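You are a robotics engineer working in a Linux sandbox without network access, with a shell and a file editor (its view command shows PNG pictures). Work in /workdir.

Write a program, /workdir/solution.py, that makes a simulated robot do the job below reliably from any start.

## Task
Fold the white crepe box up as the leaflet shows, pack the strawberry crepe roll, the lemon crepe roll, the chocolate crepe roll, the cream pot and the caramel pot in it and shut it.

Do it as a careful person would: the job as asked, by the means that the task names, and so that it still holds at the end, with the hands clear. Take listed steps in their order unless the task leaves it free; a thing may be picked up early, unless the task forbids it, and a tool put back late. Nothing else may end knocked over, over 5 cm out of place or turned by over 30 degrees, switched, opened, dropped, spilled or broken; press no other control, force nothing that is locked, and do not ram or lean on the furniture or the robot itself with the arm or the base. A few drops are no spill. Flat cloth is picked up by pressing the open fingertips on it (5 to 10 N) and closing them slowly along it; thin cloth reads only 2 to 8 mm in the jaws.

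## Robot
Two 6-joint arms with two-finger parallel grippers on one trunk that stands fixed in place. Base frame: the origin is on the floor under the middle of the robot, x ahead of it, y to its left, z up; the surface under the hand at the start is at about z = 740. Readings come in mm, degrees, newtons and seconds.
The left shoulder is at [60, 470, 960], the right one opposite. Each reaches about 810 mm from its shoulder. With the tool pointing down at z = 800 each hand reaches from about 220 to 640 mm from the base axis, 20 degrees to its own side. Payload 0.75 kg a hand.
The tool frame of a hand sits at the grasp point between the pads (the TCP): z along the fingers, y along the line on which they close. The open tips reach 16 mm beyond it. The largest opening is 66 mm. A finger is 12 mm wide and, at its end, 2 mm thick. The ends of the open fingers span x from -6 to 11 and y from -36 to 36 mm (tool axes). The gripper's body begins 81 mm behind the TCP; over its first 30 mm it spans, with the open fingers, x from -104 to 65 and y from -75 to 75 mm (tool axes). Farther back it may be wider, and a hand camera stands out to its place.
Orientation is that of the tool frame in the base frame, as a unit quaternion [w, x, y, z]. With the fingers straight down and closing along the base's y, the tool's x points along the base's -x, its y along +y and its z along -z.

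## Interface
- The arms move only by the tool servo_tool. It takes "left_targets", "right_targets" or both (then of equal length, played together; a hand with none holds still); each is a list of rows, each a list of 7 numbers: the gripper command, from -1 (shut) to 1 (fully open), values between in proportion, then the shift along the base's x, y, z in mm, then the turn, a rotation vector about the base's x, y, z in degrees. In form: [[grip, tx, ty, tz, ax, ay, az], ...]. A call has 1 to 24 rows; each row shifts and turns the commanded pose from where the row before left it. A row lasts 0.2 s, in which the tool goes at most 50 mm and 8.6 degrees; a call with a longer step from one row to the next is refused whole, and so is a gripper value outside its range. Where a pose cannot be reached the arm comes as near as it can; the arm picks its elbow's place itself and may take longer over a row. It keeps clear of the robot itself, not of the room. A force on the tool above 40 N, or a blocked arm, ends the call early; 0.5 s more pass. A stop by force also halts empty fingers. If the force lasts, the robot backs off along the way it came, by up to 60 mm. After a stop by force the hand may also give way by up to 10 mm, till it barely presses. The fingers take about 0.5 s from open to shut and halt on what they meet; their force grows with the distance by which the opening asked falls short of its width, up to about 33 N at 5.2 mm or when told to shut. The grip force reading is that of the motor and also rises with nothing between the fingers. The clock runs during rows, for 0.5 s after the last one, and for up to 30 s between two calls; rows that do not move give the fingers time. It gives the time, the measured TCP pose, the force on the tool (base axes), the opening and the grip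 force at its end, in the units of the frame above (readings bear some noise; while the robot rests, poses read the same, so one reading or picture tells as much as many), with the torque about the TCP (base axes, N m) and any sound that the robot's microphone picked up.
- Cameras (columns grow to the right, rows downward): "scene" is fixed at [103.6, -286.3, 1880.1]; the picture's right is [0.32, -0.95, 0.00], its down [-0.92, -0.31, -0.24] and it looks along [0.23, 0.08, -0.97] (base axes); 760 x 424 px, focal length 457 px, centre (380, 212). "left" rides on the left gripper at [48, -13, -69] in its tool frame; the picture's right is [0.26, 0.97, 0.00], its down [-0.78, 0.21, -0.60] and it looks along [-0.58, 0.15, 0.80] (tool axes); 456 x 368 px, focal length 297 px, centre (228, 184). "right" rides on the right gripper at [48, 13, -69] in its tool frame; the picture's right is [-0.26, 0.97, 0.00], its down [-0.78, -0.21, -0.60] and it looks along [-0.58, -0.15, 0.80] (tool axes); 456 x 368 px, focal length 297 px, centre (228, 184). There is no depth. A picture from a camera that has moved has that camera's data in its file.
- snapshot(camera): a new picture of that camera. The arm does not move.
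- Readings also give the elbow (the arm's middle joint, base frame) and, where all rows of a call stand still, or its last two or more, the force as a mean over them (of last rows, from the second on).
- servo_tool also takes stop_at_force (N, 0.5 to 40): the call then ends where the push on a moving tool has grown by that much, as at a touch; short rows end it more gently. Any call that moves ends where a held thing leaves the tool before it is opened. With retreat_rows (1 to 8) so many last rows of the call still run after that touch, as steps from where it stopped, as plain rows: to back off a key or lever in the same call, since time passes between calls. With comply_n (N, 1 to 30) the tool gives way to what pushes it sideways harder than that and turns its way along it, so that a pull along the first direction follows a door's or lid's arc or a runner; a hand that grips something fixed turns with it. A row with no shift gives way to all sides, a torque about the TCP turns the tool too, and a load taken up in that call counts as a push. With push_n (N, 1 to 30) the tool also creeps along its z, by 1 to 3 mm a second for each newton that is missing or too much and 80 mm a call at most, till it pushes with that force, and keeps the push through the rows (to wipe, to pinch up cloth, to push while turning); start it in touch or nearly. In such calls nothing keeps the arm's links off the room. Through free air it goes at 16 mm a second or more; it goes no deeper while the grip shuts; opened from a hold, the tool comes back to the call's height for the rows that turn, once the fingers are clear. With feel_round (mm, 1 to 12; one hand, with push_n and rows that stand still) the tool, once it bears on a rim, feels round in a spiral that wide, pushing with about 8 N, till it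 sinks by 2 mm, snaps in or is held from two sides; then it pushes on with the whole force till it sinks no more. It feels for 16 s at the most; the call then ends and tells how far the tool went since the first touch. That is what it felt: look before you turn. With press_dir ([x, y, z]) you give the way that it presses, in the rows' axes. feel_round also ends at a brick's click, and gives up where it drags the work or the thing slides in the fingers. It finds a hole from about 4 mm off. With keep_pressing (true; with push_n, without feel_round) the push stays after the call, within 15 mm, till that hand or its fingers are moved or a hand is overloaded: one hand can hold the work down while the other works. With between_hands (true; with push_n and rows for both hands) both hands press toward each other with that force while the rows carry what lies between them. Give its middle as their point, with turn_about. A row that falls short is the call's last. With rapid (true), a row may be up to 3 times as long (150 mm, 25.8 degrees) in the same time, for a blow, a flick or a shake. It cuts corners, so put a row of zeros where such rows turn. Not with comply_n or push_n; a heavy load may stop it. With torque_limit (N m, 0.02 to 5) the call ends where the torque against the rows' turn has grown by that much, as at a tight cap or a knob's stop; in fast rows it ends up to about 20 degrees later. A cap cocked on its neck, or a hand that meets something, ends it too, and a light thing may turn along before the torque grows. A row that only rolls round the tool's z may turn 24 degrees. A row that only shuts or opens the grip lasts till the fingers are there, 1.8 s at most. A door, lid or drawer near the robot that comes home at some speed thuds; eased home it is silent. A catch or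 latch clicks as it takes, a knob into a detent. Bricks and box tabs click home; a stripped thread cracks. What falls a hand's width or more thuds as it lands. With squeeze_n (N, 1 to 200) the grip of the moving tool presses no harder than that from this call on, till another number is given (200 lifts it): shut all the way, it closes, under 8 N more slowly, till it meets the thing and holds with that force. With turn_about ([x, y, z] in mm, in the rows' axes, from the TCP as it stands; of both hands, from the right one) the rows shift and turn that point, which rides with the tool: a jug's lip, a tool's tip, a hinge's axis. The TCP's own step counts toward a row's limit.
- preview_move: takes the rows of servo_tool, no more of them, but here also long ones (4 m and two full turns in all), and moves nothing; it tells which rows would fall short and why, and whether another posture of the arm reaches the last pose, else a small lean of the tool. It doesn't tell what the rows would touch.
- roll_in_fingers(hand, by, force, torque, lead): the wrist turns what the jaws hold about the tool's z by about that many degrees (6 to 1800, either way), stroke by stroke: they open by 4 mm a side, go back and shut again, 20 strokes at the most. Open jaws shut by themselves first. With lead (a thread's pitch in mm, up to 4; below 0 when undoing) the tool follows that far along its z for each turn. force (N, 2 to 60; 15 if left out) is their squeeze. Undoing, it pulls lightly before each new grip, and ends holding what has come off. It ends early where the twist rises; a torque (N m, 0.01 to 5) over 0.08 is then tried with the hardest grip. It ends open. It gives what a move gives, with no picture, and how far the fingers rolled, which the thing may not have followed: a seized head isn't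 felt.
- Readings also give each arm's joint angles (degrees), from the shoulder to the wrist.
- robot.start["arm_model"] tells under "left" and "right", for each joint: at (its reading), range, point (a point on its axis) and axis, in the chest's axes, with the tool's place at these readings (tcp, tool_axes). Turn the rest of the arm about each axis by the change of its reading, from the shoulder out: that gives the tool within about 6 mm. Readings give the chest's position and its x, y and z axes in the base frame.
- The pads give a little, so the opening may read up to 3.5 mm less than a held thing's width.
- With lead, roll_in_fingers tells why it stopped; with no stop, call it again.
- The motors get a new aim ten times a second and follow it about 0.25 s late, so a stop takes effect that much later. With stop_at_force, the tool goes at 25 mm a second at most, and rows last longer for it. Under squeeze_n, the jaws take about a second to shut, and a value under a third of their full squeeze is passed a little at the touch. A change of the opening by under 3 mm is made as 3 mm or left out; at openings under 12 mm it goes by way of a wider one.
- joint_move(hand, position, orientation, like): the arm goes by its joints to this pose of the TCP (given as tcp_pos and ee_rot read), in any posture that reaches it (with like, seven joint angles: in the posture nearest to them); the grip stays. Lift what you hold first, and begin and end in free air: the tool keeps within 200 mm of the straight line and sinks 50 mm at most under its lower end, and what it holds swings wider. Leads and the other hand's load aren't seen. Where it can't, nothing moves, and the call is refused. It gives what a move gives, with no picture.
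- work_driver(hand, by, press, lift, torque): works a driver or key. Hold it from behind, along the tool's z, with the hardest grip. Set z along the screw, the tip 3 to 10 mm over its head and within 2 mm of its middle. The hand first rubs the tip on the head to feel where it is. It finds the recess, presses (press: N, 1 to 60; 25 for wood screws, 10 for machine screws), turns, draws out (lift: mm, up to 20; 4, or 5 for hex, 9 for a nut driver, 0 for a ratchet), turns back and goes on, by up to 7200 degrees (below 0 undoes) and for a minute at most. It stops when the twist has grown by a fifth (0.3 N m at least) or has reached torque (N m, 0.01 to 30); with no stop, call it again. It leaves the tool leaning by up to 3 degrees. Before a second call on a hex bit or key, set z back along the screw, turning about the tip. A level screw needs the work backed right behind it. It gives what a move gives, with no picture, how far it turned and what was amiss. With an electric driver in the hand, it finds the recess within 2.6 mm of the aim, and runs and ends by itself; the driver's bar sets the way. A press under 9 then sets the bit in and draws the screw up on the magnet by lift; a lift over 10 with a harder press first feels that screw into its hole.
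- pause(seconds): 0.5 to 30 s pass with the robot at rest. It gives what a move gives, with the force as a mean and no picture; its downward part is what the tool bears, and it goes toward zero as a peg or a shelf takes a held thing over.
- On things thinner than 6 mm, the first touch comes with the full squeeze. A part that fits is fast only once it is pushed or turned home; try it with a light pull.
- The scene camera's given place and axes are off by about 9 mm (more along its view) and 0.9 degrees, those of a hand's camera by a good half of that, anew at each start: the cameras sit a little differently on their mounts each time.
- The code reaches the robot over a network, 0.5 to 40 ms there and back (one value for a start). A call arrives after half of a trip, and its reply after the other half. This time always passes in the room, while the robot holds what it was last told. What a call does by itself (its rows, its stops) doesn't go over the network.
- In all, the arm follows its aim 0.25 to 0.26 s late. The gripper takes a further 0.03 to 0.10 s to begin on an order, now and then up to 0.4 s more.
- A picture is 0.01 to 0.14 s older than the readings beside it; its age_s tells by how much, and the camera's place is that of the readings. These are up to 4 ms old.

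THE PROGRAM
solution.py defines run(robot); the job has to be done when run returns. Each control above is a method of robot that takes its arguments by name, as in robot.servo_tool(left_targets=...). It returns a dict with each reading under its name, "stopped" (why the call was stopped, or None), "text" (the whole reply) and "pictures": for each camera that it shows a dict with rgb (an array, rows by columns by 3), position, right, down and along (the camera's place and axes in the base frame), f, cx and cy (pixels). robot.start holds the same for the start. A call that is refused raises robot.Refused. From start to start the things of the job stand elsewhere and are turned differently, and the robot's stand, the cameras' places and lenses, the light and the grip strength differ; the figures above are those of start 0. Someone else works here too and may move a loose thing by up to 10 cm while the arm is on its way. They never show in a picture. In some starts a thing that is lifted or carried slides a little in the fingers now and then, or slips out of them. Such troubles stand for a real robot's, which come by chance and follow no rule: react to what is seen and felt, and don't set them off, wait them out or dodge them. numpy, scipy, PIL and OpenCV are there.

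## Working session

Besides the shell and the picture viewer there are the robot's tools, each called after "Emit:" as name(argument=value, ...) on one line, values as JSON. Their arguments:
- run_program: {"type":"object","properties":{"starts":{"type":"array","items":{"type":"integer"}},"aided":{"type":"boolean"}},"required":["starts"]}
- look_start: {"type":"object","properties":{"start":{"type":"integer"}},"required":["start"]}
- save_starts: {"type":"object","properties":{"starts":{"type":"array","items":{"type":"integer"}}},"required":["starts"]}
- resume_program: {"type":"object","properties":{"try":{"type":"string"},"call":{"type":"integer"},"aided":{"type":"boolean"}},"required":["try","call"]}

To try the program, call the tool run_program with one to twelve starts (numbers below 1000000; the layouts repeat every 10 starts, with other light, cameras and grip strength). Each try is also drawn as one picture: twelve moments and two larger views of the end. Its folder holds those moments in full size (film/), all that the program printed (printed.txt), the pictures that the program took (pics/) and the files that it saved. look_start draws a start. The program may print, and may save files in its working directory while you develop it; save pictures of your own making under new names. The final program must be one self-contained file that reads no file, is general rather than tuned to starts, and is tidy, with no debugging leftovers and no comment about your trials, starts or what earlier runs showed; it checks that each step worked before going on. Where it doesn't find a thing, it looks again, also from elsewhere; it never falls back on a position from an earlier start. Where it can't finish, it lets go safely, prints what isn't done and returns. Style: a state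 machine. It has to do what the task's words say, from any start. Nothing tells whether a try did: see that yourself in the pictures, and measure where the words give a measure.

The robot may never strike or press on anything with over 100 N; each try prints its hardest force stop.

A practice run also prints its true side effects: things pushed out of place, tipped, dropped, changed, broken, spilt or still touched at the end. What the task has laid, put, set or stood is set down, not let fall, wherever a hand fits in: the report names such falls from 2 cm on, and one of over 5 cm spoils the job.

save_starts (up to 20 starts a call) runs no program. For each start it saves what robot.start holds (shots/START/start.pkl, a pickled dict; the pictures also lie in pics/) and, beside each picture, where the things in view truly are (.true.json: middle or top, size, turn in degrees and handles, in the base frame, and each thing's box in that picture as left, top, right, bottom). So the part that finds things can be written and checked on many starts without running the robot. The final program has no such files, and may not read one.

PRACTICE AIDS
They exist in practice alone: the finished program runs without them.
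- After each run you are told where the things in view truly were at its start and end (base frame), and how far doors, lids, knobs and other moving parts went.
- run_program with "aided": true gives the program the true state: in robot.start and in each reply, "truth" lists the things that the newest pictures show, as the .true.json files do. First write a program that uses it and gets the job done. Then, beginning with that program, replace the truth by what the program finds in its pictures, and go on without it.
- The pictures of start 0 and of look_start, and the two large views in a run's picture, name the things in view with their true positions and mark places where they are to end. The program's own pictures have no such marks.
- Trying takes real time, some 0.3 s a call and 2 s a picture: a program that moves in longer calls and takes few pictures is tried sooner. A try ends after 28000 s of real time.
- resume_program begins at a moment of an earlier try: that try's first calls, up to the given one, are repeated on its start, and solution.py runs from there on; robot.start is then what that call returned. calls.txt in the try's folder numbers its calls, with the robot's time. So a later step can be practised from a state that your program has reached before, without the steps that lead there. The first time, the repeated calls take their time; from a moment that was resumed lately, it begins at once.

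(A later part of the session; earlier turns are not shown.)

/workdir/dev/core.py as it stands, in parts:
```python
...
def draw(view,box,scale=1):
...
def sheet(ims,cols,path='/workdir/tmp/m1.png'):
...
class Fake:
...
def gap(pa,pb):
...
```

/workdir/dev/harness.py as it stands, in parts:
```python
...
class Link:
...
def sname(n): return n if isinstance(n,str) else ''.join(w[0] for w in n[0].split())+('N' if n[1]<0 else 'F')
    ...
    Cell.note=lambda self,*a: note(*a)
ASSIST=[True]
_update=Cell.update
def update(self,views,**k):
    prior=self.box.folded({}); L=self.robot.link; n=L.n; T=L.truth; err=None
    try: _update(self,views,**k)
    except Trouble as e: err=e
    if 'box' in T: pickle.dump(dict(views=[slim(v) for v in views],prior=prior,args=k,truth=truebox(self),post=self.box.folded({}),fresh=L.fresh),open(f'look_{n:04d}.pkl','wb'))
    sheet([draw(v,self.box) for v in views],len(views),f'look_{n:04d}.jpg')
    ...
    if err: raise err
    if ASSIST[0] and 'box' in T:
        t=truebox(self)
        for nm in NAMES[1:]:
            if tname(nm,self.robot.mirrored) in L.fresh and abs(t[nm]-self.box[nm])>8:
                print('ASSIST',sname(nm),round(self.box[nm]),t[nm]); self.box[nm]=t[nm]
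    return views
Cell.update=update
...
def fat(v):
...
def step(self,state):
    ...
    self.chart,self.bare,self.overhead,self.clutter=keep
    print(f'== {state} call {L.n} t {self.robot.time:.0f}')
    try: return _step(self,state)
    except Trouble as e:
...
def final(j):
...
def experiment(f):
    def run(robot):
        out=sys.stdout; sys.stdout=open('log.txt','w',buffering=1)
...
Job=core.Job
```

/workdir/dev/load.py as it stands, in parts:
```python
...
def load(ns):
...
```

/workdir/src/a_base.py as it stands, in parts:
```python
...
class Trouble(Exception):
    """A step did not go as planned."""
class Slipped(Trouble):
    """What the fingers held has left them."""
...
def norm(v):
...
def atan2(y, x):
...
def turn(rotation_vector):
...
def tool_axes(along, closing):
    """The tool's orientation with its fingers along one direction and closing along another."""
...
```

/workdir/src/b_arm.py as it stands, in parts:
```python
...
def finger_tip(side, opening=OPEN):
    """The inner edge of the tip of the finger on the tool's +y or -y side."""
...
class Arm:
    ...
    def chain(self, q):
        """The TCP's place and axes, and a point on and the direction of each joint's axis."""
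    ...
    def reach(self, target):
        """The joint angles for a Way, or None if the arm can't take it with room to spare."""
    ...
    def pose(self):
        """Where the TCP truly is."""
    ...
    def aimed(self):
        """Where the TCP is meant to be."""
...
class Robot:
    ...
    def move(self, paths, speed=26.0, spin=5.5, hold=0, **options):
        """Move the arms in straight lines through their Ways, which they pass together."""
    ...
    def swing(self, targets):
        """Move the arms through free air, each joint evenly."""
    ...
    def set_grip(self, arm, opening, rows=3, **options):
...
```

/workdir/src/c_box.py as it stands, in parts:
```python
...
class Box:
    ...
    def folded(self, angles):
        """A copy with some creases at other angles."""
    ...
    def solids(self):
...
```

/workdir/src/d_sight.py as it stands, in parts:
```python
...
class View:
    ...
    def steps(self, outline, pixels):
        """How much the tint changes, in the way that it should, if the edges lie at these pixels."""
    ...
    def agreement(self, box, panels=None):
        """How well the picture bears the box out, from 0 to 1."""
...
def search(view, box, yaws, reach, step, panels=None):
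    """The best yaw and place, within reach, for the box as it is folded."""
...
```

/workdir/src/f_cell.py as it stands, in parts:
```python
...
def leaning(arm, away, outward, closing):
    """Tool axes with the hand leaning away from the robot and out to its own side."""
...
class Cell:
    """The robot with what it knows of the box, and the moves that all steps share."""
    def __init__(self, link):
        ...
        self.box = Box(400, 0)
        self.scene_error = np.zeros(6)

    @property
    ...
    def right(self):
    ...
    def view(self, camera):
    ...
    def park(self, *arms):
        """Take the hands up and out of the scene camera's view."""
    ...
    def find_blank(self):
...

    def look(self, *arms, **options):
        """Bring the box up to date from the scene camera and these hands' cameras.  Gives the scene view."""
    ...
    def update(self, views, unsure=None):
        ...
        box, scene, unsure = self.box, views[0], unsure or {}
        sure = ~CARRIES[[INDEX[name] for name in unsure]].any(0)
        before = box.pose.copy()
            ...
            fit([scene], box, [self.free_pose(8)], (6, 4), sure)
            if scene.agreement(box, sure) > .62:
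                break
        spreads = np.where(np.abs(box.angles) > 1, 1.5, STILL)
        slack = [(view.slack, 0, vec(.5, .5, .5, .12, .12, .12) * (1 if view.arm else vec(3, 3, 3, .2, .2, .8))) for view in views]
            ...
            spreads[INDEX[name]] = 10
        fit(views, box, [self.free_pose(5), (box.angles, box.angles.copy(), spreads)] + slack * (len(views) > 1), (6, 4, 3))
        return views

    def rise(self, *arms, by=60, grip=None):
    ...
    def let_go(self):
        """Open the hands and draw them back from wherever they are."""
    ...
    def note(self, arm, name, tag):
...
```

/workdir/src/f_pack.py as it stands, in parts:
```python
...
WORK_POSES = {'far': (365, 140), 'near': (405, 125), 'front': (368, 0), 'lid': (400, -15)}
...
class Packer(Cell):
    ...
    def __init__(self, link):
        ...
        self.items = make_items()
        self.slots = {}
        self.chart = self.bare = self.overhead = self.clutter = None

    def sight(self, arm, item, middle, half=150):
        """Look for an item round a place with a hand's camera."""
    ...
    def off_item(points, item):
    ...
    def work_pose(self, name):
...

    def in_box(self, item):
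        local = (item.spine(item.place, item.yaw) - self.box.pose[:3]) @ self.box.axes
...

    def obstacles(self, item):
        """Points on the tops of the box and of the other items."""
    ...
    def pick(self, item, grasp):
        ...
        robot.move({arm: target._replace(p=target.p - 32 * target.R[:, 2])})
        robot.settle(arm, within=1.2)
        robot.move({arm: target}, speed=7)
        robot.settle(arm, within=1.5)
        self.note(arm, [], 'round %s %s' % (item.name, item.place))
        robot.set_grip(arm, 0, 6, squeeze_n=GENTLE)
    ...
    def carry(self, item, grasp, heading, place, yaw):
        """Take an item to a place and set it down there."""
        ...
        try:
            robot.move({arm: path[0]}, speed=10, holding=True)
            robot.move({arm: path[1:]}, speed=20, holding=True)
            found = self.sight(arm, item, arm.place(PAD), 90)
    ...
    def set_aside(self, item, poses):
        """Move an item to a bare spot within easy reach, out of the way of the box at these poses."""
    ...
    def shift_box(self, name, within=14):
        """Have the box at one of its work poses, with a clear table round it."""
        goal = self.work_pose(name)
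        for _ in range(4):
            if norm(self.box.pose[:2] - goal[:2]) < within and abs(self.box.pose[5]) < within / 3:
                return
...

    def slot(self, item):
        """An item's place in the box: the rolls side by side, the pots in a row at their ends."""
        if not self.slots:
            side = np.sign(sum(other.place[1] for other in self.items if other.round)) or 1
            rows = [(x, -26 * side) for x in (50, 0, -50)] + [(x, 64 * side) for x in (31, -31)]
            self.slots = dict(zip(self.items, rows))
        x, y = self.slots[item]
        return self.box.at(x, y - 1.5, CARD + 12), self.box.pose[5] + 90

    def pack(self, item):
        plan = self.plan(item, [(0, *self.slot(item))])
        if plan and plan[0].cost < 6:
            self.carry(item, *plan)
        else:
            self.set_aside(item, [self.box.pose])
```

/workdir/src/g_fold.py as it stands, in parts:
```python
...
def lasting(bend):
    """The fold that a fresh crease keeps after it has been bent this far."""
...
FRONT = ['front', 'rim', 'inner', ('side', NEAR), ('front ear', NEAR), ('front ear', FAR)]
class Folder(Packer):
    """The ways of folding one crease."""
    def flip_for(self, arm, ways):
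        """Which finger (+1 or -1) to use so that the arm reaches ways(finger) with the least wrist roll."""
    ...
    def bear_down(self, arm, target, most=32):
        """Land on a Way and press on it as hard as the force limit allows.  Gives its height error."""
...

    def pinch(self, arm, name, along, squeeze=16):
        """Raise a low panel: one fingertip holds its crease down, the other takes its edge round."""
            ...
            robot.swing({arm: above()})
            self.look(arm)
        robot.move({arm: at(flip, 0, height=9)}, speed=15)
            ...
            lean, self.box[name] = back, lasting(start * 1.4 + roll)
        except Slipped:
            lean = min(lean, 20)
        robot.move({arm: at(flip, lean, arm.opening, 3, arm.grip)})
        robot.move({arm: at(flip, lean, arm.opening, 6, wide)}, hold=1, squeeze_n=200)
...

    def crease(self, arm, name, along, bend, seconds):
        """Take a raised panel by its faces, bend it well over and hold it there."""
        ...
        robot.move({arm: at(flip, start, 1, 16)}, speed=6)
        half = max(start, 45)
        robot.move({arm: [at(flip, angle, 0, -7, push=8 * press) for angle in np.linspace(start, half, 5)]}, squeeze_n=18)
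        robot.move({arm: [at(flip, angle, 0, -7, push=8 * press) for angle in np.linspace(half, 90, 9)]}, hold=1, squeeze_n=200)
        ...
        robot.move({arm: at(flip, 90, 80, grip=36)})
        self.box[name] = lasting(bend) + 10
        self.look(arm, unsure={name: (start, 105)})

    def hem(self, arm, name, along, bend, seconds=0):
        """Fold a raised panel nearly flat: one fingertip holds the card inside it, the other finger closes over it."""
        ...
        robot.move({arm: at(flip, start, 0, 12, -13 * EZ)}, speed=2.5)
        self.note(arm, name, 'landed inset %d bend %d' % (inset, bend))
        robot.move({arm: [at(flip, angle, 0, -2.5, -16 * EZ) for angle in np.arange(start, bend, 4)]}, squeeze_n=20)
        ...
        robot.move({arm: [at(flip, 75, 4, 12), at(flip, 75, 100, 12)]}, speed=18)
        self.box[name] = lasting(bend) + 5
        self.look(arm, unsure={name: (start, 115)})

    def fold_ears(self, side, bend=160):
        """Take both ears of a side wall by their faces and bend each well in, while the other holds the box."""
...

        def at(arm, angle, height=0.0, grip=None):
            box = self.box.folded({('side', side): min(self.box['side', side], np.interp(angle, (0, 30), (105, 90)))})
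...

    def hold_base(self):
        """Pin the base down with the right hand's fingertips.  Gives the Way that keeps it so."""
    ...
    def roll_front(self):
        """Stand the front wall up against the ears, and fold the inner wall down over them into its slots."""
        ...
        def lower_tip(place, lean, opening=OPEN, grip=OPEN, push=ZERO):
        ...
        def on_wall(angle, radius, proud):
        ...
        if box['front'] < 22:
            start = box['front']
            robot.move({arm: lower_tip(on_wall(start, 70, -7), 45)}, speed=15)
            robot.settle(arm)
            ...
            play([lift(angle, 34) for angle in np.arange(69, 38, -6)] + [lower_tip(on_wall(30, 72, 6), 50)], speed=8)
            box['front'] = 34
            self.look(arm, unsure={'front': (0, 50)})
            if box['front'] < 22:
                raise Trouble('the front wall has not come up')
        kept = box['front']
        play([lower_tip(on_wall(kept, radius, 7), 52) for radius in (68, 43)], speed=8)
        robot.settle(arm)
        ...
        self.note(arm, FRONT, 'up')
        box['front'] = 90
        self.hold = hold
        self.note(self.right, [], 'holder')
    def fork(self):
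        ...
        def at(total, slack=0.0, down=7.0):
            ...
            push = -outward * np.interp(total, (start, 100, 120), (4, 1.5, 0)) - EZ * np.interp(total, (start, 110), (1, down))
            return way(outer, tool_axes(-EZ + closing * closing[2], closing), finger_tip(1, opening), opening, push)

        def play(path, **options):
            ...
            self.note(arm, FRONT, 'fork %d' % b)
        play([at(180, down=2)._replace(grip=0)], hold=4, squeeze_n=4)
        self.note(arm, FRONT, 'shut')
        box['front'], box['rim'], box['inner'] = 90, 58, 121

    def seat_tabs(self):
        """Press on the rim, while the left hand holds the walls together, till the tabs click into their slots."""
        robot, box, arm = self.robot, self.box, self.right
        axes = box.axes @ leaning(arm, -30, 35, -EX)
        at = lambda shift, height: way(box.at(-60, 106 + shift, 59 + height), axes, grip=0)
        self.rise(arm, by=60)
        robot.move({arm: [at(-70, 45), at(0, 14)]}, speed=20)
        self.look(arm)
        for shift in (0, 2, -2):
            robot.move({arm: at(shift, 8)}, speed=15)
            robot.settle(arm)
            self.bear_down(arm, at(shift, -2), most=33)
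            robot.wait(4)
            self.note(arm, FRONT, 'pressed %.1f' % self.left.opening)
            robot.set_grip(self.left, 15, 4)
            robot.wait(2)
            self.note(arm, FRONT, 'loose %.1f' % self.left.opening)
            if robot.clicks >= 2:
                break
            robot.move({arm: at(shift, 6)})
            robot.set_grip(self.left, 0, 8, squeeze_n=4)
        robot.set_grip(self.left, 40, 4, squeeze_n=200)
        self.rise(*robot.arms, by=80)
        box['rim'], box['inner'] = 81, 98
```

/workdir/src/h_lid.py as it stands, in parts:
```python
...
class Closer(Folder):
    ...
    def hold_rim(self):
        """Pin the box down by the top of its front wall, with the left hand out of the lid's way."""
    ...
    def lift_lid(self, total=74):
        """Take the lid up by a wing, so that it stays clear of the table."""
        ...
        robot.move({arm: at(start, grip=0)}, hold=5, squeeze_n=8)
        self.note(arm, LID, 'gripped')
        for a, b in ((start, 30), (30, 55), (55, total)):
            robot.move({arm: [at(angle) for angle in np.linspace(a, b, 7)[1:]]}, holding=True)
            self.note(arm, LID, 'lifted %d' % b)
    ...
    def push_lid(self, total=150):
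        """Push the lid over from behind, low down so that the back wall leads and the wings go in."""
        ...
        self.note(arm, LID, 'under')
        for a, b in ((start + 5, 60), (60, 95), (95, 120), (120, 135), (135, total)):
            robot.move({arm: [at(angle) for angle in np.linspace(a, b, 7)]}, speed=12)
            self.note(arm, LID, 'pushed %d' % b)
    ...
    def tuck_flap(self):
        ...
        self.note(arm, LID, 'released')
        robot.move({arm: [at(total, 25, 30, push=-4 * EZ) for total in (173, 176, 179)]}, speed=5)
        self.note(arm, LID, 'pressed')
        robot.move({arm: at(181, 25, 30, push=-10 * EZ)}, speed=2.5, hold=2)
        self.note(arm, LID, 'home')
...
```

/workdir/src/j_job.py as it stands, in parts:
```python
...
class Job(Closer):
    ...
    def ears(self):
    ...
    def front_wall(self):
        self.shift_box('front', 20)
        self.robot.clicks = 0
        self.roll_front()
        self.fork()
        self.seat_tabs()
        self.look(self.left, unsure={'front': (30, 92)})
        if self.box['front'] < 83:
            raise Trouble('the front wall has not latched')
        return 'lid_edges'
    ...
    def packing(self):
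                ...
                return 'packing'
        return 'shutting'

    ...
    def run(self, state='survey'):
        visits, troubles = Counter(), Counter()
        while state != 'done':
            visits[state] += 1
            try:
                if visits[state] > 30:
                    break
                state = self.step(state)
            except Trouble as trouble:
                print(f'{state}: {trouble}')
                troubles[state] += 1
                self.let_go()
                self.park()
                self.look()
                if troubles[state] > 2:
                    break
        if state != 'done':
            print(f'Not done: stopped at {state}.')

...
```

```bash
cd /workdir; python3 - <<'E'
s=open('src/f_cell.py').read()
s=s.replace("""        self.scene_error = np.zeros(6)
""","""        self.unsure = {}        # the range of each crease whose angle has to be found in the next pictures
        self.scene_error = np.zeros(6)
""",1)
a=s.index('    def look('); b=s.index('        sure = ~CARRIES')
s=s[:a]+'''    def look(self, *arms):
        """Bring the box up to date from the scene camera and these hands' cameras.  Gives the scene view."""
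        views = [self.view(camera) for camera in ('scene', *arms)]
        self.update(views)
        return views[0]

    def update(self, views):
        """Fit the box to the views, of which the first is the scene camera's."""
        box, scene, unsure, self.unsure = self.box, views[0], self.unsure, {}
'''+s[b:]
s=s.replace("slack * (len(views) > 1), (6, 4, 3))\n        return views\n","slack * (len(views) > 1), (6, 4, 3))\n")
s=s.replace("""            if scene.agreement(box, sure) > .62:
                break
""","""            if scene.agreement(box, sure) > .6:
                break
        else:
            box.pose[:], self.unsure = before, unsure
            raise Trouble('the box is not to be seen')
""")
open('src/f_cell.py','w').write(s)

s=open('src/g_fold.py').read()
a=s.index('    def pinch('); b=s.index('    def crease(')
s=s[:a]+'''    def pinch(self, arm, name, along):
        """Raise a low panel: one fingertip holds its crease down, the other takes its edge round."""
        robot, low, roll = self.robot, self.box[name] < 13, 50
        start = self.box[name] if self.box[name] > 6 else 0
        flat = self.box.hinge(name, 0)
        span, rise = np.array([flat.out, flat.up]) @ (self.box.lip(name, start) - flat.origin)
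        inset, first, squeeze, rate = self.variant(low)
        foot, top = -min(inset, OPEN - 5 - span), CARD / 2 - 1
        wide, hover, push = min(OPEN, span - foot + 7), 1.1 if low else 6, -23 * EZ - 2 * flat.out
        tilt = atan2(CARD - hover, wide)

        def at(flip, lean, opening=wide, height=0.0, grip=None, push=None):
            flat = self.box.hinge(name, 0)
            place = flat.origin + flat.axis * along + flat.out * foot + flat.up * (top + height)
            axes = turn(flat.axis * (lean - tilt)) @ tool_axes(-flat.up, flat.out * flip)
            return way(place, axes, finger_tip(-flip, opening), opening if grip is None else grip, push)

        def close(lean, opening, squeeze):
            """Shut the fingers on the edge.  Gives their opening and where the inner one has come to stand."""
            robot.move({arm: at(flip, lean, opening, grip=span - 5, push=push)}, speed=1.3, hold=4, squeeze_n=squeeze)
            self.note(arm, name, 'squeezed %.1f %.1f' % (arm.place(finger_tip(-flip, arm.opening))[2], arm.place(finger_tip(flip, arm.opening))[2]))
            if arm.opening < span - 3.5:
                raise Slipped('the fingers have missed the edge')
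            return arm.opening, (arm.place(finger_tip(-flip, arm.opening)) - self.box.hinge(name, 0).origin) @ flat.out

        def rolled(lean, share=1.0):
            inset = max(0, held + 1 - span)
            opening = held - inset * (1 - cos(lean)) - inset * sin(lean) * (rise + inset * sin(lean) / 2) / span
            return at(flip, lean, opening, grip=min(span, opening) - 5, push=push * share)

        flip = self.flip_for(arm, lambda flip: [at(flip, 0), at(flip, roll), at(flip, 0, height=90)])
        above = lambda: at(flip, 0, height=70 + rise / 2)
        if norm(arm.aimed().p - above().p) > 30:
            robot.swing({arm: above()})
            self.look(arm)
        robot.move({arm: at(flip, 0, height=9)}, speed=15)
        robot.settle(arm)
        self.unsure = {name: (max(0, start - 6), .6 * start + 50)}
        if low:
            # Rock the hand from one fingertip to the other, to feel the tilt at which both are down.
            robot.move({arm: at(flip, 2.5, push=-18 * EZ)}, speed=2.5)
            inner = arm.place(finger_tip(-flip, wide))[2]
            robot.move({arm: at(flip, -2.5, height=2, push=-18 * EZ)}, spin=2)
            tilt = min(4.5, atan2(inner - arm.place(finger_tip(flip, wide))[2] - hover, wide))
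            robot.move({arm: at(flip, 0, height=3)})
        top += self.bear_down(arm, at(flip, 0), 29)
        self.note(arm, name, 'landed %.1f %.1f' % (arm.place(finger_tip(-flip, wide))[2], arm.place(finger_tip(flip, wide))[2]))
        lean = 0
        try:
            held, foot = close(0, span - foot, first)
            if low:
                # Let the outer fingertip down onto the table beside the edge, to grip as far down as can be.
                robot.move({arm: at(flip, -2, held, .8, held - 1, -20 * EZ)}, hold=2)
                held, foot = close(-1, held, squeeze)
            lean = 20
            robot.move({arm: [rolled(step) for step in np.r_[np.arange(rate / 2, roll, rate), roll]]}, spin=8.3, holding=True)
            self.note(arm, name, 'rolled')
            lean = max(0, lasting(start + roll) - start)
            robot.move({arm: [rolled(step, .5) for step in np.linspace(roll, lean, 8)[1:]]}, holding=True)
        except Slipped:
            pass
        robot.move({arm: at(flip, lean, arm.opening, 3, arm.grip)})
        robot.move({arm: at(flip, lean, arm.opening, 6, wide)}, hold=1, squeeze_n=200)
        robot.move({arm: [at(flip, lean / 2, height=14), above()]}, speed=18)
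        self.look(arm)

    def variant(self, low):
        import os
        self.tries = getattr(self, 'tries', int(re.search(r'start(\\d+)', os.getcwd())[1])) + 1
        choice = [(5, 12, 16, 5), (10, 11, 11, 5), (10, 8, 8, 5), (5, 12, 16, 8)][self.tries % 4] if low else [(5, 16, 16, 5), (10, 10, 10, 5), (5, 12, 12, 5)][self.tries % 3]
        print('VARIANT', low, choice)
        return choice

'''+s[b:]
s=s.replace("""        half = max(start, 45)
""","""        half, self.unsure = max(start, 45), {name: (start - 8, 105)}
""")
s=s.replace("""        self.box[name] = lasting(bend) + 10
        self.look(arm, unsure={name: (start, 105)})""","""        self.look(arm)""")
s=s.replace("""        self.note(arm, name, 'landed inset""","""        self.unsure = {name: (start - 8, 115)}
        self.note(arm, name, 'landed inset""")
s=s.replace("""        self.box[name] = lasting(bend) + 5
        self.look(arm, unsure={name: (start, 115)})""","""        self.look(arm)""")
a=s.index('        def at(arm, angle, height=0.0, grip=None):'); b=s.index('    def hold_base')
s=s[:a]+'''        def at(arm, angle, height=0.0, grip=None, wall=90):
            box = self.box.folded({('side', side): wall})
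            hinge, rise = box.hinge(ears[arm], angle), box.hinge(('side', side)).out
            axes = tool_axes(hinge.out * sin(tilt) - rise * cos(tilt), side * np.cross(hinge.out, rise))
            return way(hinge.origin + hinge.out * 45 + rise * (8 + height), axes, grip=grip)

        def as_found(height=0.0, grip=None):
            return {arm: at(arm, starts[arm], height, grip, self.box['side', side]) for arm in ears}

        robot.swing(as_found(65, 40))
        self.look(*ears)
        robot.move(as_found(), speed=15)
        robot.settle(*ears)
        robot.move(as_found(grip=0), hold=2, squeeze_n=200)
        self.unsure = {name: (0, 104) for name in ears.values()}
        robot.move({arm: at(arm, starts[arm]) for arm in ears})
        for arm, name in ears.items():
            robot.move({arm: [at(arm, angle) for angle in np.linspace(starts[arm], bend, 21)[1:]]}, spin=8, hold=4)
            self.note(arm, name, 'bent')
            robot.move({arm: [at(arm, angle) for angle in np.linspace(bend, 86, 11)[1:]]}, spin=8)
        robot.move({arm: at(arm, 86, grip=30) for arm in ears}, hold=2)
        robot.move({arm: at(arm, 86, 65) for arm in ears}, speed=18)
        self.look(*ears)

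'''+s[b:]
s=s.replace("""            box['front'] = 34
            self.look(arm, unsure={'front': (0, 50)})""","""            self.look(arm)""")
s=s.replace("""            start = box['front']
            robot.move({arm: lower_tip(on_wall(start, 70, -7), 45)}, speed=15)""","""            start, self.unsure = box['front'], {'front': (0, 50)}
            robot.move({arm: lower_tip(on_wall(start, 70, -7), 45)}, speed=15)""")
s=s.replace("""        kept = box['front']
""","""        kept, self.unsure = box['front'], {'front': (25, 92), 'rim': (0, 84), 'inner': (56, 126)}
""")
s=s.replace("""            return way(outer, tool_axes(-EZ + closing * closing[2], closing), finger_tip(1, opening), opening, push)
""","""            along = box.axes @ vec(-sin(20), 0, -cos(20))
            return way(outer, tool_axes(along - closing * (closing @ along), closing), finger_tip(1, opening), opening, push)
""")
s=s.replace("hold=4, squeeze_n=4)\n        self.note(arm, FRONT, 'shut')\n        box['front'], box['rim'], box['inner'] = 90, 58, 121\n","hold=6, squeeze_n=12)\n        self.note(arm, FRONT, 'shut')\n")
s=s.replace("""        box['front'] = 90
        self.hold = hold""","""        self.hold = hold""")
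a=s.index('    def seat_tabs')
s=s[:a]+'''    def seat_tabs(self):
        """Press on the rim, while the left hand holds the walls together, till the tabs click into their slots."""
        robot, box, arm, left = self.robot, self.box, self.right, self.left
        axes, fork, clicks = box.axes @ leaning(arm, 0, 50, EY), left.aimed(), robot.clicks
        at = lambda back, height: way(box.at(-62, 101 - back, 60 + height), axes, TIP - vec(0, 8.5, 20), grip=0)
        self.rise(arm, by=50)
        robot.move({arm: [at(60, 30), at(0, 10)]}, speed=20)
        robot.settle(arm)
        self.note(arm, FRONT, 'above %.1f' % left.opening)
        self.bear_down(arm, at(0, -2), most=33)
        for aid in range(5):
            robot.wait(2.5)
            self.note(arm, FRONT, 'pressed%d %.1f %s %.1f' % (aid, left.opening, left.force, left.place()[2]))
            if robot.clicks > clicks:
                break
            if aid == 0:
                robot.move({left: Way(fork.p - 5 * EZ, fork.R, push=-12 * EZ)}, speed=1.5)
            elif aid == 1:
                robot.set_grip(left, 0, 3, squeeze_n=25)
                robot.move({left: Way(fork.p - 9 * EZ, fork.R, push=-20 * EZ)}, speed=1.5)
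            elif aid == 2:
                robot.move({left: Way(left.pose().p, fork.R, 14)}, hold=2)
            elif aid == 3:
                robot.set_grip(left, 0, 6, squeeze_n=7)
        robot.set_grip(left, 40, 3, squeeze_n=200)
        robot.move({arm: at(30, 50), left: Way(fork.p - 90 * fork.R[:, 2], fork.R)})
        if robot.clicks > clicks:
            self.box = box.folded({'front': 90, 'rim': 81, 'inner': 98, **{(name, side): 89 for name in ('side', 'front ear') for side in (NEAR, FAR)}})
            self.unsure = {'front': (40, 92)}
        else:
            self.box = box.folded({'front': 52, 'rim': 28, 'inner': 74})
'''
open('src/g_fold.py','w').write(s)

s=open('src/h_lid.py').read()
s=s.replace("""        self.note(arm, LID, 'gripped')
""","""        self.note(arm, LID, 'gripped')
        self.unsure = {'back': (0, 30), 'lid': (0, 26)}
""")
s=s.replace("""        for a, b in ((start + 5, 60), (60, 95), (95, 120), (120, 135), (135, total)):
""","""        self.unsure = {'back': (0, 92), 'lid': (0, 96)}
        for a, b in ((start + 5, max(start + 10, 95)), (max(start + 10, 95), 135), (135, total)):
""").replace("for angle in np.linspace(a, b, 7)]}, speed=12)","for angle in np.linspace(a, b, 9)]}, speed=12)")
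s=s.replace("(173, 176, 179)]}","(173, 176, 178)]}").replace("at(181, 25, 30, push=-10 * EZ)","at(180, 25, 30, push=-8 * EZ)")
open('src/h_lid.py','w').write(s)

s=open('src/j_job.py').read()
a=s.index("        self.robot.clicks = 0"); b=s.index("        if self.box['front'] < 83")
s=s[:a]+"""        self.roll_front()
        self.fork()
        self.seat_tabs()
        self.park()
        self.look()
"""+s[b:]
s=s.replace("        if self.box['front'] < 83:\n","        if self.box['front'] < 83 or self.box['rim'] + self.box['inner'] < 165:\n")
a=s.index("        return 'shutting'"); b=s.index("    def run(")
s=s[:a]+'''        return 'lid_up'

    def lid_up(self):
        if self.box['back'] + self.box['lid'] > 11:
            return 'lid_over'
        self.shift_box('lid', 22)
        self.hold_rim()
        self.lift_lid()
        self.park(self.right)
        self.look()
        return 'lid_up'

    def lid_over(self):
        if self.left.pose().p[2] > TABLE + 100:
            self.hold_rim()
        self.push_lid()
        self.tuck_flap()
        self.park()
        self.robot.wait(5)
        self.box = self.box.folded({'back': 88, 'lid': 93, 'flap': 86})
        self.look()
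        if self.box['back'] + self.box['lid'] < 172:
            raise Trouble('the lid has not stayed shut')
        return 'done'

'''+s[b:]
s=s.replace("""            try:
                if visits[state] > 30:
                    break
                state = self.step(state)
            except Trouble as trouble:
                print(f'{state}: {trouble}')
                troubles[state] += 1
                self.let_go()
                self.park()
                self.look()
                if troubles[state] > 2:
                    break
""","""            try:
                if upset:
                    self.let_go()
                    self.park()
                    if visits[state] > 36 or troubles[state] > 3:
                        break
                    if state != 'survey':
                        self.look()
                state, upset = self.step(state), visits[state] > 35
            except Trouble as trouble:
                print(f'{state}: {trouble}')
                troubles[state] += 1
                upset = True
                if troubles[state] > 6:
                    break
""").replace("visits, troubles = Counter(), Counter()","visits, troubles, upset = Counter(), Counter(), False")
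open('src/j_job.py','w').write(s)

s=open('src/f_pack.py').read()
s=s.replace("""        robot.settle(arm, within=1.2)
        robot.move({arm: target}, speed=7)""","""        robot.settle(arm, within=1.2)
        found = self.sight(arm, item, item.place, 90)
        self.note(arm, [], 'again %s' % (found and (found[0] - item.place, found[1] - item.yaw),))
        robot.move({arm: target}, speed=7)""")
s=s.replace("""        try:
            robot.move({arm: path[0]}, speed=10, holding=True)""","""        if True:
            robot.move({arm: path[0]}, speed=10, holding=True)""").replace("        except Slipped:\n            raise\n","")
a=s.index("    def slot(")
s=s[:a]+'''    def slot(self, item):
        """Places for an item in the box, as (cost, place, yaw): the rolls side by side, the pots in a row at their ends."""
        if not self.slots:
            side = np.sign(sum(other.place[1] for other in self.items if other.round)) or 1
            rows = [(x, -28 * side) for x in (50, 0, -50)] + [(x, 64 * side) for x in (31, -31)]
            self.slots = dict(zip(self.items, rows))
        packed, goals = [other for other in self.items if self.in_box(other)], []
        for x, y, yaw in product(range(-70, 71, 5), range(-70, 71, 5), (90,) if item.round else (90, 0)):
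            place, yaw = self.box.at(x, y - 1.5, CARD + 12), self.box.pose[5] + yaw
            spine = item.spine(place, yaw)
            free = min([self.off_walls(spine)] + [self.off_item(spine, other).min() for other in packed]) - item.width / 2
            if free > 3:
                goals.append((norm(vec(x, y) - self.slots[item]) / 25 + max(0, 9 - free) / 4 + abs(cos(yaw)), place, yaw))
        return sorted(goals, key=lambda goal: goal[0])[:6]

    def pack(self, item):
        plan = self.plan(item, self.slot(item))
        if plan and plan[0].cost < 6:
            self.carry(item, *plan)
        else:
            self.set_aside(item, [self.box.pose])
'''
a=s.index("    def in_box("); b=s.index("    def obstacles(")
s=s[:a]+'''    def off_walls(self, points):
        """How far inside the box's walls these points are, at the least."""
        local = (points - self.box.at(0, -1.5)) @ self.box.axes
        return 98 - np.abs(local[:, :2]).max()

    def in_box(self, item):
        return self.box['front'] > 80 and self.off_walls(item.spine(item.place, item.yaw)) > item.width / 2 - 6

'''+s[b:]
open('src/f_pack.py','w').write(s)

s=open('dev/harness.py').read()
s=s.replace("def update(self,views,**k):\n    prior=self.box.folded({});","def update(self,views):\n    k=dict(unsure=dict(self.unsure)); prior=self.box.folded({});").replace("try: _update(self,views,**k)","try: _update(self,views)")
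s=s.replace("    if ASSIST[0] and 'box' in T:","    if 'box' in T:").replace("print('ASSIST',sname(nm),round(self.box[nm]),t[nm]); self.box[nm]=t[nm]","print('ASSIST',sname(nm),round(self.box[nm]),t[nm])\n                if ASSIST[0]: self.box[nm]=t[nm]")
s=s.replace("    print(f'== {state} call {L.n} t {self.robot.time:.0f}')\n","    print(f'== {state} call {L.n} t {self.robot.time:.0f} cpu {time.process_time():.0f}')\n    if self.robot.time>CAP[0] and state not in ('lid_up','lid_over'): print('Not done: cap'); return 'done'\n")
s=s.replace("ASSIST=[True]","ASSIST=[False]; CAP=[1500]")
open('dev/harness.py','w').write(s)
E
cat > dev/dry.py <<'E'
import sys; sys.path.insert(0,'/workdir/dev')
from core import *
import core
class Dry(Robot):
    def __init__(s,link):
        s.mirrored=False; s.left,s.right=s.arms=Arm('left'),Arm('right'); s.clicks=0; s.time=0; s.gap=(999,0); s.q3=999; s.hook=None; s.watch=False
        for a in s.arms:
            a.read=a.aim=a.reach(Way(vec(250,600*a.side,1020),turn(34*a.side*EZ)@DOWN)); a.order=a.chain(a.aim)[:2]
    def play(s,steps,holding=False,**o):
        n=max(map(len,steps.values())); s.time+=n*.2+.5*(n//24+1)
        for i in range(n):
            for a,p in steps.items():
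                q,g,push=p[min(i,len(p)-1)]
                if np.abs(q-a.aim).max()>40: print('  JUMP',a.name,(q-a.aim).round(),sys._getframe(2).f_code.co_name)
                a.read=a.aim=q; a.grip=g; a.opening=max(g,3) if not 40<g<49 else g+5; a.push=push; s.q3=min(s.q3,q[2])
            if s.watch and (i%3==0 or i==n-1) and norm(s.left.pose().p-s.right.pose().p)<300:
                s.gap=min(s.gap,(round(gap(s.left.solids(),s.right.solids())),sys._getframe(2).f_code.co_name))
    def wait(s,t): s.time+=t; s.clicks+=1
    def settle(s,*a,**k): s.time+=.7
core.Robot=Dry
Cell.variant=None
Folder.variant=lambda s,low:(5,12,16,5)
Cell.look=lambda s,*a: None
def job(x,y,yaw,angles):
    j=Job(None); j.box=Box(x,y,yaw).folded(angles); return j
def trial(label,pose,angles,f,within=14,watch=True):
    bad=[]; x,y=WORK_POSES[pose]; info=''; q3=999
    for k,(dx,dy,yaw) in enumerate([(0,0,0)]+[(within*cos(a),within*sin(a),s*within/3) for a in range(0,360,45) for s in (-1,1)]):
        j=job(x+dx,y+dy,yaw,angles); j.robot.watch=watch and k==0
        try: f(j)
        except Trouble as e: bad.append('(%d,%d,%d)'%(dx,dy,yaw)); why=str(e)
        if k==0: info='t=%.0f gap %s q3 %.0f'%(j.robot.time,j.robot.gap,j.robot.q3)
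    print(label,info,'FAIL '+' '.join(bad)+' '+why if bad else '')
S=lambda a,**k:{**{('side',s):a for s in(NEAR,FAR)},**k}
E=lambda a:{(n,s):a for n in('front ear','back ear') for s in(NEAR,FAR)}
UP={**S(88),**E(85),'front':90,'rim':81,'inner':98}
W={**UP,('wing',NEAR):92,('wing',FAR):92,'flap':66}
if __name__=='__main__':
    trial('sF pinch','far',{},lambda j:j.pinch(j.left,('side',FAR),-72))
    trial('sF pinch2','far',{('side',FAR):21},lambda j:j.pinch(j.left,('side',FAR),-72),22)
    trial('sF crease','far',{('side',FAR):34},lambda j:j.crease(j.left,('side',FAR),-72,141,[20]),22)
    trial('sN pinch','near',{},lambda j:j.pinch(j.left,('side',NEAR),72))
    trial('sN crease','near',{('side',NEAR):34},lambda j:j.crease(j.left,('side',NEAR),72,142,[20]),22)
    trial('inner pinch','near',S(84),lambda j:j.pinch(j.left,'inner',-18))
    trial('inner crease','near',S(84,inner=30),lambda j:j.crease(j.left,'inner',-18,140,[2]),22)
    for sd in (NEAR,FAR): trial('ears %d'%sd,'front',S(78,inner=70),lambda j:j.fold_ears(sd))
    def front(j): j.roll_front(); j.fork(); j.seat_tabs(); j.park()
    trial('front','front',{**S(84,inner=70,front=36),**E(84)},front,20)
    for n,al in ((('wing',NEAR),-30),(('wing',FAR),30),('flap',0)):
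        trial(f'{n} pinch','lid',UP,lambda j:j.pinch(j.right,n,al),22)
        trial(f'{n} hem','lid',{**UP,n:35},lambda j:j.hem(j.right,n,al,125 if n=='flap' else 170),22)
    trial('lift','lid',W,lambda j:(j.hold_rim(),j.lift_lid()),22)
    trial('shut','lid',{**W,'back':10,'lid':6},lambda j:(j.hold_rim(),j.push_lid(),j.tuck_flap(),j.park()),22)
    trial('reshut','lid',{**W,'back':45,'lid':45},lambda j:(j.hold_rim(),j.push_lid(),j.tuck_flap(),j.park()),22)
E
time python3 -W ignore dev/dry.py 2>&1 | uniq | cut -c1-260 | tail -50
```

```text
sF pinch t=25 gap (999, 0) q3 73 
sF pinch2 t=21 gap (999, 0) q3 78 
sF crease t=40 gap (999, 0) q3 77 
sN pinch t=25 gap (999, 0) q3 86 
sN crease t=40 gap (999, 0) q3 74 
inner pinch t=24 gap (999, 0) q3 90 
inner crease t=21 gap (999, 0) q3 82 
ears -1 t=4 gap (41, 'fold_ears') q3 106 FAIL (0,0,0) (14,0,-4) (14,0,4) (9,9,-4) (9,9,4) (0,14,-4) (0,14,4) (-9,9,-4) (-9,9,4) (-14,0,-4) (-14,0,4) (-9,-9,-4) (-9,-9,4) (0,-14,-4) (0,-14,4) (9,-9,-4) (9,-9,4) the left arm does not reach [241. 126. 855.]
ears 1 t=29 gap (18, 'fold_ears') q3 40 FAIL (14,0,-4) (14,0,4) (9,9,-4) (9,9,4) (0,14,4) (-9,9,4) (-9,-9,-4) (0,-14,-4) (9,-9,-4) (9,-9,4) the right arm does not reach [ 515. -144.  855.]
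front t=53 gap (7, 'bear_down') q3 34 FAIL (20,0,-6) (14,14,-6) (0,20,-6) (-14,-14,-6) (0,-20,-6) (14,-14,-6) the left arm does not reach [445.  68. 800.]
('wing', -1) pinch t=18 gap (999, 0) q3 122 
('wing', -1) hem t=22 gap (999, 0) q3 90 
('wing', 1) pinch t=18 gap (999, 0) q3 78 
('wing', 1) hem t=22 gap (999, 0) q3 85 FAIL (22,0,7) (15,15,7) (-15,15,7) (-22,0,7) (-15,-15,7) (0,-22,7) (15,-15,7) the right arm does not reach [ 529. -306.  763.]
flap pinch t=16 gap (999, 0) q3 120 
flap hem t=18 gap (999, 0) q3 102 
lift t=29 gap (999, 0) q3 74 
shut t=58 gap (69, 'tuck_flap') q3 70 
reshut t=54 gap (69, 'tuck_flap') q3 70 
real	0m15.890s
user	0m15.502s
sys	0m0.158s
```

```bash
cd /workdir; python3 - <<'E'
s=open('src/g_fold.py').read()
a=s.index('        def at(arm, angle, height=0.0, grip=None, wall=90):'); b=s.index('        for arm, name in ears.items():')
s=s[:a]+'''        def at(arm, angle, height=0.0, grip=None):
            box = self.box.folded({('side', side): 90})
            hinge = box.hinge(ears[arm], angle)
            axes = tool_axes(hinge.out * sin(tilt) - EZ * cos(tilt), side * np.cross(hinge.out, EZ))
            return way(hinge.origin + hinge.out * 45 + EZ * (8 + height), axes, grip=grip)

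        robot.swing({arm: at(arm, starts[arm], 60, 50) for arm in ears})
        self.look(*ears)
        robot.move({arm: at(arm, starts[arm]) for arm in ears}, speed=15)
        robot.settle(*ears)
        self.unsure = {name: (0, 104) for name in ears.values()}
        robot.move({arm: at(arm, starts[arm], grip=0) for arm in ears}, hold=3, squeeze_n=200)
'''+s[b:]
open('src/g_fold.py','w').write(s)
s=open('dev/dry.py').read()
s=s.replace("why=str(e)","why=str(e)+str(LAST[0] if LAST[0] is None else LAST[0].round())")
s=s.replace("core.Robot=Dry","""core.Robot=Dry
LAST=[None]; _j=Arm.joints
def _joints(s,p,R): LAST[0]=_j(s,p,R); return LAST[0]
Arm.joints=_joints""")
open('dev/dry.py','w').write(s)
E
python3 -W ignore dev/dry.py 2>&1 | uniq | cut -c1-260 | grep -E 'ears|FAIL'
```

```text
ears -1 t=27 gap (3, 'fold_ears') q3 99 
ears 1 t=27 gap (18, 'fold_ears') q3 54 
front t=53 gap (7, 'bear_down') q3 34 FAIL (20,0,-6) (14,14,-6) (0,20,-6) (-14,-14,-6) (0,-20,-6) (14,-14,-6) the left arm does not reach [445.  68. 800.][ 41.  69.  25.  16. 100.  34.]
('wing', 1) hem t=22 gap (999, 0) q3 85 FAIL (22,0,7) (15,15,7) (-15,15,7) (-22,0,7) (-15,-15,7) (0,-22,7) (15,-15,7) the right arm does not reach [ 529. -306.  763.][ 22.  34. 108. -38.  12. -39.]
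```

```bash
cd /workdir; python3 - <<'E'
s=open('src/g_fold.py').read()
s=s.replace("            along = box.axes @ vec(-sin(20), 0, -cos(20))\n","            along = box.axes @ turn(EY * np.interp(total, (125, 175), (0, 21))) @ -EZ\n")
open('src/g_fold.py','w').write(s)
s=open('src/f_pack.py').read()
s=s.replace("""        goal = self.work_pose(name)
        for _ in range(4):
            if norm(self.box.pose[:2] - goal[:2]) < within and abs(self.box.pose[5]) < within / 3:""","""        goal, within = self.work_pose(name), max(9, within - 6 * self.setbacks)
        for _ in range(4):
            if norm(self.box.pose[:2] - goal[:2]) < within and abs(self.box.pose[5]) < min(within / 3, 5):""")
s=s.replace("        self.slots = {}\n","        self.slots = {}\n        self.setbacks = 0       # how often the present state has gone wrong\n",1)
open('src/f_pack.py','w').write(s)
s=open('src/j_job.py').read()
s=s.replace("            visits[state] += 1\n","            visits[state] += 1\n            self.setbacks = troubles[state]\n")
open('src/j_job.py','w').write(s)
s=open('dev/dry.py').read()
s=s.replace("s*within/3)","s*min(5,within/3))")
open('dev/dry.py','w').write(s)
E
python3 -W ignore dev/dry.py 2>&1 | uniq | cut -c1-260 | grep -E 'front|FAIL|JUMP'; sed -n '/def run/,$p' src/j_job.py; cat > solution.py <<'E'
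import sys; sys.path.insert(0,'/workdir/dev')
from harness import *
@experiment
def run(robot):
    j=Job(Link(robot)); j.run(); final(j)
E
cat > tmp/t0.py <<'E'
import sys; sys.path.insert(0,'/workdir/dev')
from harness import *
import glob
for f in sorted(glob.glob('shots/*/start.pkl')):
    st=pickle.load(open(f,'rb')); j=Job(Fake(st)); t=time.time()
    try: v=j.find_blank(); print(f,j.box.pose[[0,1,5]],round(v.agreement(j.box),2),round(time.time()-t,1),end=' | ')
    except Trouble as e: print(f,e)
j=Job(None.__class__ and Fake(st)); j.box=Box(400,-15).folded({'front':90}); 
for i,it in enumerate(j.items): it.place=vec(400,300+40*i,752)
t=time.time(); print([(round(c,1),p.round(),y) for c,p,y in j.slot(j.items[0])[:2]],time.time()-t)
E
python3 -W ignore tmp/t0.py
```

```text
front t=53 gap (7, 'bear_down') q3 30 FAIL (20,0,-5) (14,14,-5) (0,20,-5) (-14,-14,-5) (0,-20,-5) (14,-14,-5) (14,-14,5) the left arm does not reach [458.  97. 856.][ 38.  64.  25.  15. 106.  45.]
('wing', 1) hem t=22 gap (999, 0) q3 85 FAIL (22,0,5) (-22,0,5) (-15,-15,5) (0,-22,5) (15,-15,5) the right arm does not reach [ 518. -310.  763.][ 23.  33. 111. -47.  12. -28.]
    def run(self, state='survey'):
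        visits, troubles, upset = Counter(), Counter(), False
        while state != 'done':
            visits[state] += 1
            self.setbacks = troubles[state]
            try:
                if upset:
                    self.let_go()
                    self.park()
                    if visits[state] > 36 or troubles[state] > 3:
                        break
                    if state != 'survey':
                        self.look()
                state, upset = self.step(state), visits[state] > 35
            except Trouble as trouble:
                print(f'{state}: {trouble}')
                troubles[state] += 1
                upset = True
                if troubles[state] > 6:
                    break
        if state != 'done':
            print(f'Not done: stopped at {state}.')

    def step(self, state):
        return getattr(self, state)()
shots/0/start.pkl [388.  142.3  -0.7] 0.96 2.9 | shots/1/start.pkl [468.2  -6.5   1.4] 0.97 2.7 | shots/10/start.pkl [393.7 151.6  -1.7] 0.98 2.9 | shots/11/start.pkl [482.3 -36.6   1.3] 0.99 2.8 | shots/12/start.pkl [449.7 -59.1 182.3] 0.95 2.6 | shots/13/start.pkl [450.1  86.1   5.7] 0.9 2.7 | shots/14/start.pkl [460.5  62.1   5.7] 0.99 2.9 | shots/15/start.pkl [366.2 -19.  -21.3] 0.69 2.9 | shots/16/start.pkl [455.2  20.9  -6.6] 0.95 2.7 | shots/17/start.pkl [401.4 112.5   2. ] 0.96 2.5 | shots/18/start.pkl the flat box is not to be seen
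shots/19/start.pkl [368.5  94.5 -28.3] 0.92 2.4 | shots/2/start.pkl [435.3 -53.9 183.1] 0.98 2.6 | shots/3/start.pkl [448.9  84.    6.1] 0.98 2.6 | shots/4/start.pkl [472.9  42.7   6.2] 0.99 2.5 | shots/5/start.pkl [405.    9.  -21.9] 0.87 2.6 | shots/6/start.pkl [429.6  27.4  -5.7] 0.99 2.4 | shots/7/start.pkl [375.8 115.5   1.3] 0.99 2.5 | shots/8/start.pkl [329.6 126.3 -17.9] 0.63 2.3 | shots/9/start.pkl [358.1  88.1 -27.1] 0.79 2.4 | [(np.float64(0.1), array([450., -42., 755.]), np.float64(90.0)), (np.float64(0.2), array([445., -42., 755.]), np.float64(90.0))] 1.3777658939361572
```

```bash
cd /workdir; python3 - <<'E'
s=open('src/g_fold.py').read()
s=s.replace("left: Way(fork.p - 90 * fork.R[:, 2], fork.R)})","left: Way(fork.p + 80 * EZ, box.axes @ DOWN)})")
open('src/g_fold.py','w').write(s)
s=open('src/f_pack.py').read()
s=s.replace("""            place, yaw = self.box.at(x, y - 1.5, CARD + 12), self.box.pose[5] + yaw
            spine = item.spine(place, yaw)
            free = min([self.off_walls(spine)] + [self.off_item(spine, other).min() for other in packed]) - item.width / 2
""","""            place, yaw = middle + axes @ vec(x, y, 0), self.box.pose[5] + yaw
            spine = item.spine(place, yaw)
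            free = min([self.off_walls(spine)] + [self.off_item(spine, other).min() for other in packed]) - item.width / 2
""").replace("if self.in_box(other)], []\n","if self.in_box(other)], []\n        middle, axes = self.box.at(0, -1.5, CARD + 12), self.box.axes\n")
s=s.replace("""        local = (points - self.box.at(0, -1.5)) @ self.box.axes
""","""        local = (points - self.box.pose[:3]) @ self.box.axes + 1.5 * EY
""")
open('src/f_pack.py','w').write(s)
E
python3 -W ignore dev/dry.py 2>&1 | uniq | cut -c1-260 | grep -E 'front'; cat > tmp/t0.py <<'E'
import sys; sys.path.insert(0,'/workdir/dev')
from harness import *
I=[]
for n in (8,18,15):
    st=pickle.load(open(f'shots/{n}/start.pkl','rb')); j=Job(Fake(st))
    try: j.find_blank()
    except Trouble as e: pass
    v=j.view('scene'); print(j.box.pose,v.agreement(j.box)); I.append(draw(v,j.box))
d=pickle.load(open('runs/101_start8/look_0032.pkl','rb')); I.append(draw(fat(d['views'][0]),d['post']))
sheet(I,2)
E
python3 -W ignore tmp/t0.py
```

```text
front t=53 gap (-9, 'seat_tabs') q3 52 FAIL (20,0,-5) (14,-14,-5) the left arm does not reach [444.  82. 774.][41. 70. 29. 12. 97. 36.]
[329.6 126.3 741.6   0.    0.  -17.9] 0.6272074671703276
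[340.   79.6 741.6  -0.    0.   -2.6] 0.46486800070212864
[366.2 -19.  741.6  -0.    0.  -21.3] 0.6938923659896761
```

View /workdir/tmp/m1.png

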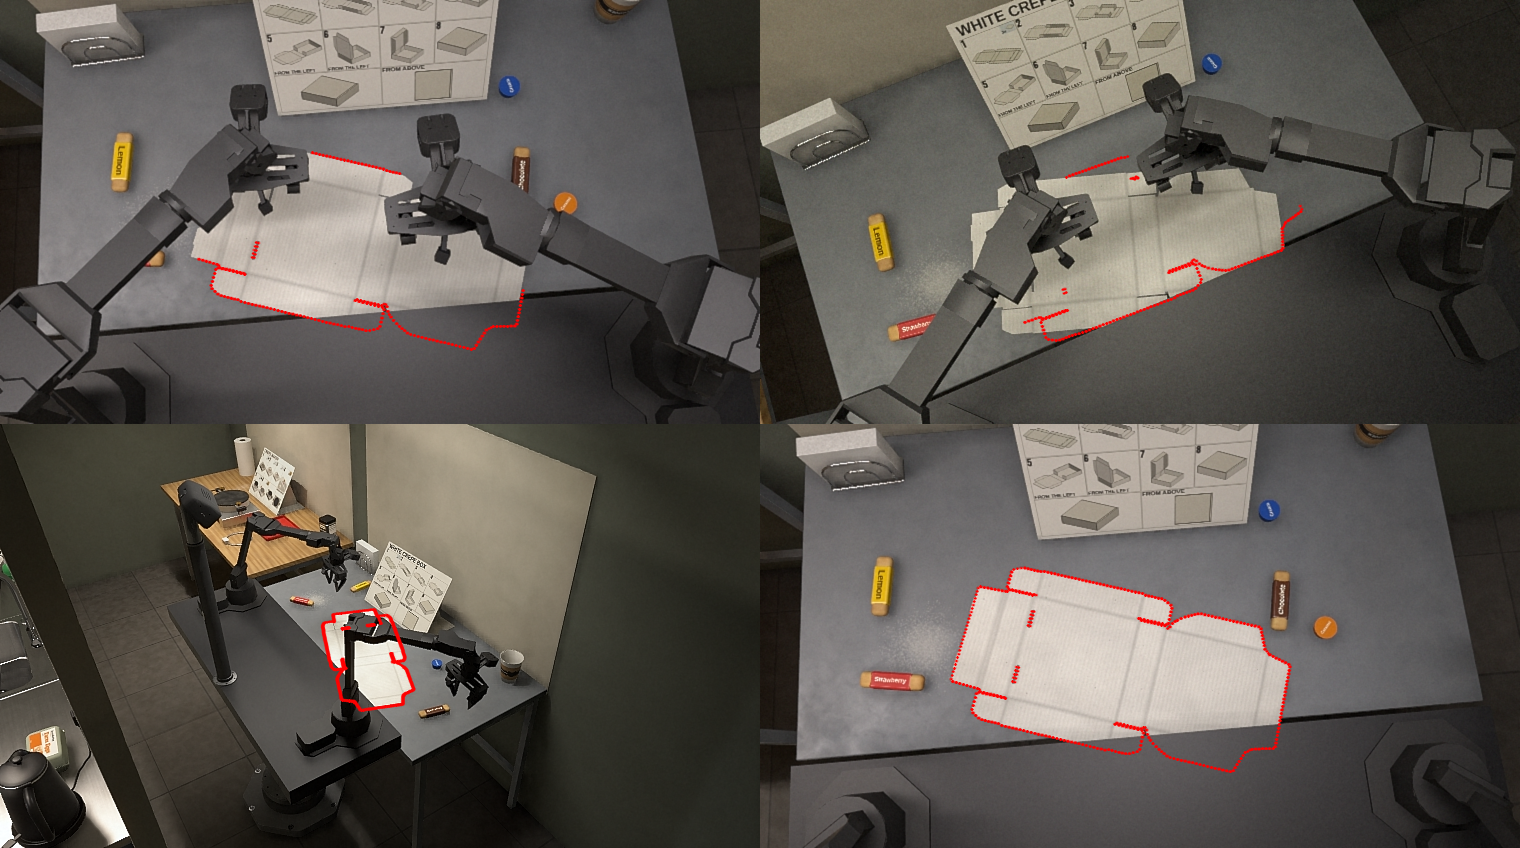

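```bash
cd /workdir; cat > tmp/c0.py <<'E'
import pickle,glob,numpy as np,sys
np.set_printoptions(precision=2,suppress=True)
for f in sorted(glob.glob('shots/*/start.pkl'),key=lambda f:int(f.split('/')[1])):
    if int(f.split('/')[1])<int(sys.argv[1]): continue
    st=pickle.load(open(f,'rb')); p=st['pictures']['scene']; h=st['pictures']['left']
    d=np.linalg.norm(np.array(p['position'])-[400,0,740])
    print(f.split('/')[1],np.round(p['position']).astype(int),'f%d'%p['f'],np.asarray(p['rgb']).shape[:2],'mm/px %.1f'%(d/p['f']),'elev %d'%np.degrees(np.arcsin((p['position'][2]-740)/d)),'hand f%d'%h['f'],np.asarray(h['rgb']).shape[:2])
E
python3 tmp/c0.py 0
```

```text
0 [ 104 -286 1880] f457 (424, 760) mm/px 2.7 elev 70 hand f296 (368, 456)
1 [ 140  419 1658] f366 (424, 760) mm/px 2.8 elev 61 hand f296 (368, 456)
2 [  62  164 1836] f523 (424, 760) mm/px 2.2 elev 71 hand f296 (368, 456)
3 [ 182  198 1844] f409 (424, 760) mm/px 2.8 elev 75 hand f296 (368, 456)
4 [ 238  135 1845] f410 (424, 760) mm/px 2.7 elev 79 hand f296 (368, 456)
5 [ 109 -101 1881] f582 (424, 760) mm/px 2.0 elev 74 hand f296 (368, 456)
6 [ -18  -22 2158] f582 (424, 760) mm/px 2.5 elev 73 hand f296 (368, 456)
7 [ 127   75 1894] f553 (424, 760) mm/px 2.1 elev 76 hand f296 (368, 456)
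8 [ 149   15 1837] f582 (424, 760) mm/px 1.9 elev 77 hand f296 (368, 456)
9 [ 154 -113 1875] f582 (424, 760) mm/px 2.0 elev 76 hand f296 (368, 456)
10 [ 161  -44 1932] f547 (424, 760) mm/px 2.2 elev 78 hand f296 (368, 456)
11 [  87 -353 2112] f582 (424, 760) mm/px 2.5 elev 71 hand f296 (368, 456)
12 [ -98 -248 2155] f582 (424, 760) mm/px 2.6 elev 68 hand f296 (368, 456)
13 [  -5 -323 2143] f582 (424, 760) mm/px 2.6 elev 69 hand f296 (368, 456)
14 [  85  104 2171] f582 (424, 760) mm/px 2.5 elev 76 hand f296 (368, 456)
15 [ -631 -1697  2281] f582 (424, 760) mm/px 4.3 elev 37 hand f296 (368, 456)
16 [ 223 -892 1409] f465 (424, 760) mm/px 2.4 elev 36 hand f296 (368, 456)
17 [  56  136 1868] f534 (424, 760) mm/px 2.2 elev 71 hand f296 (368, 456)
18 [ 142   78 1837] f549 (424, 760) mm/px 2.1 elev 76 hand f296 (368, 456)
19 [  81  606 1613] f383 (424, 760) mm/px 2.9 elev 51 hand f296 (368, 456)
```

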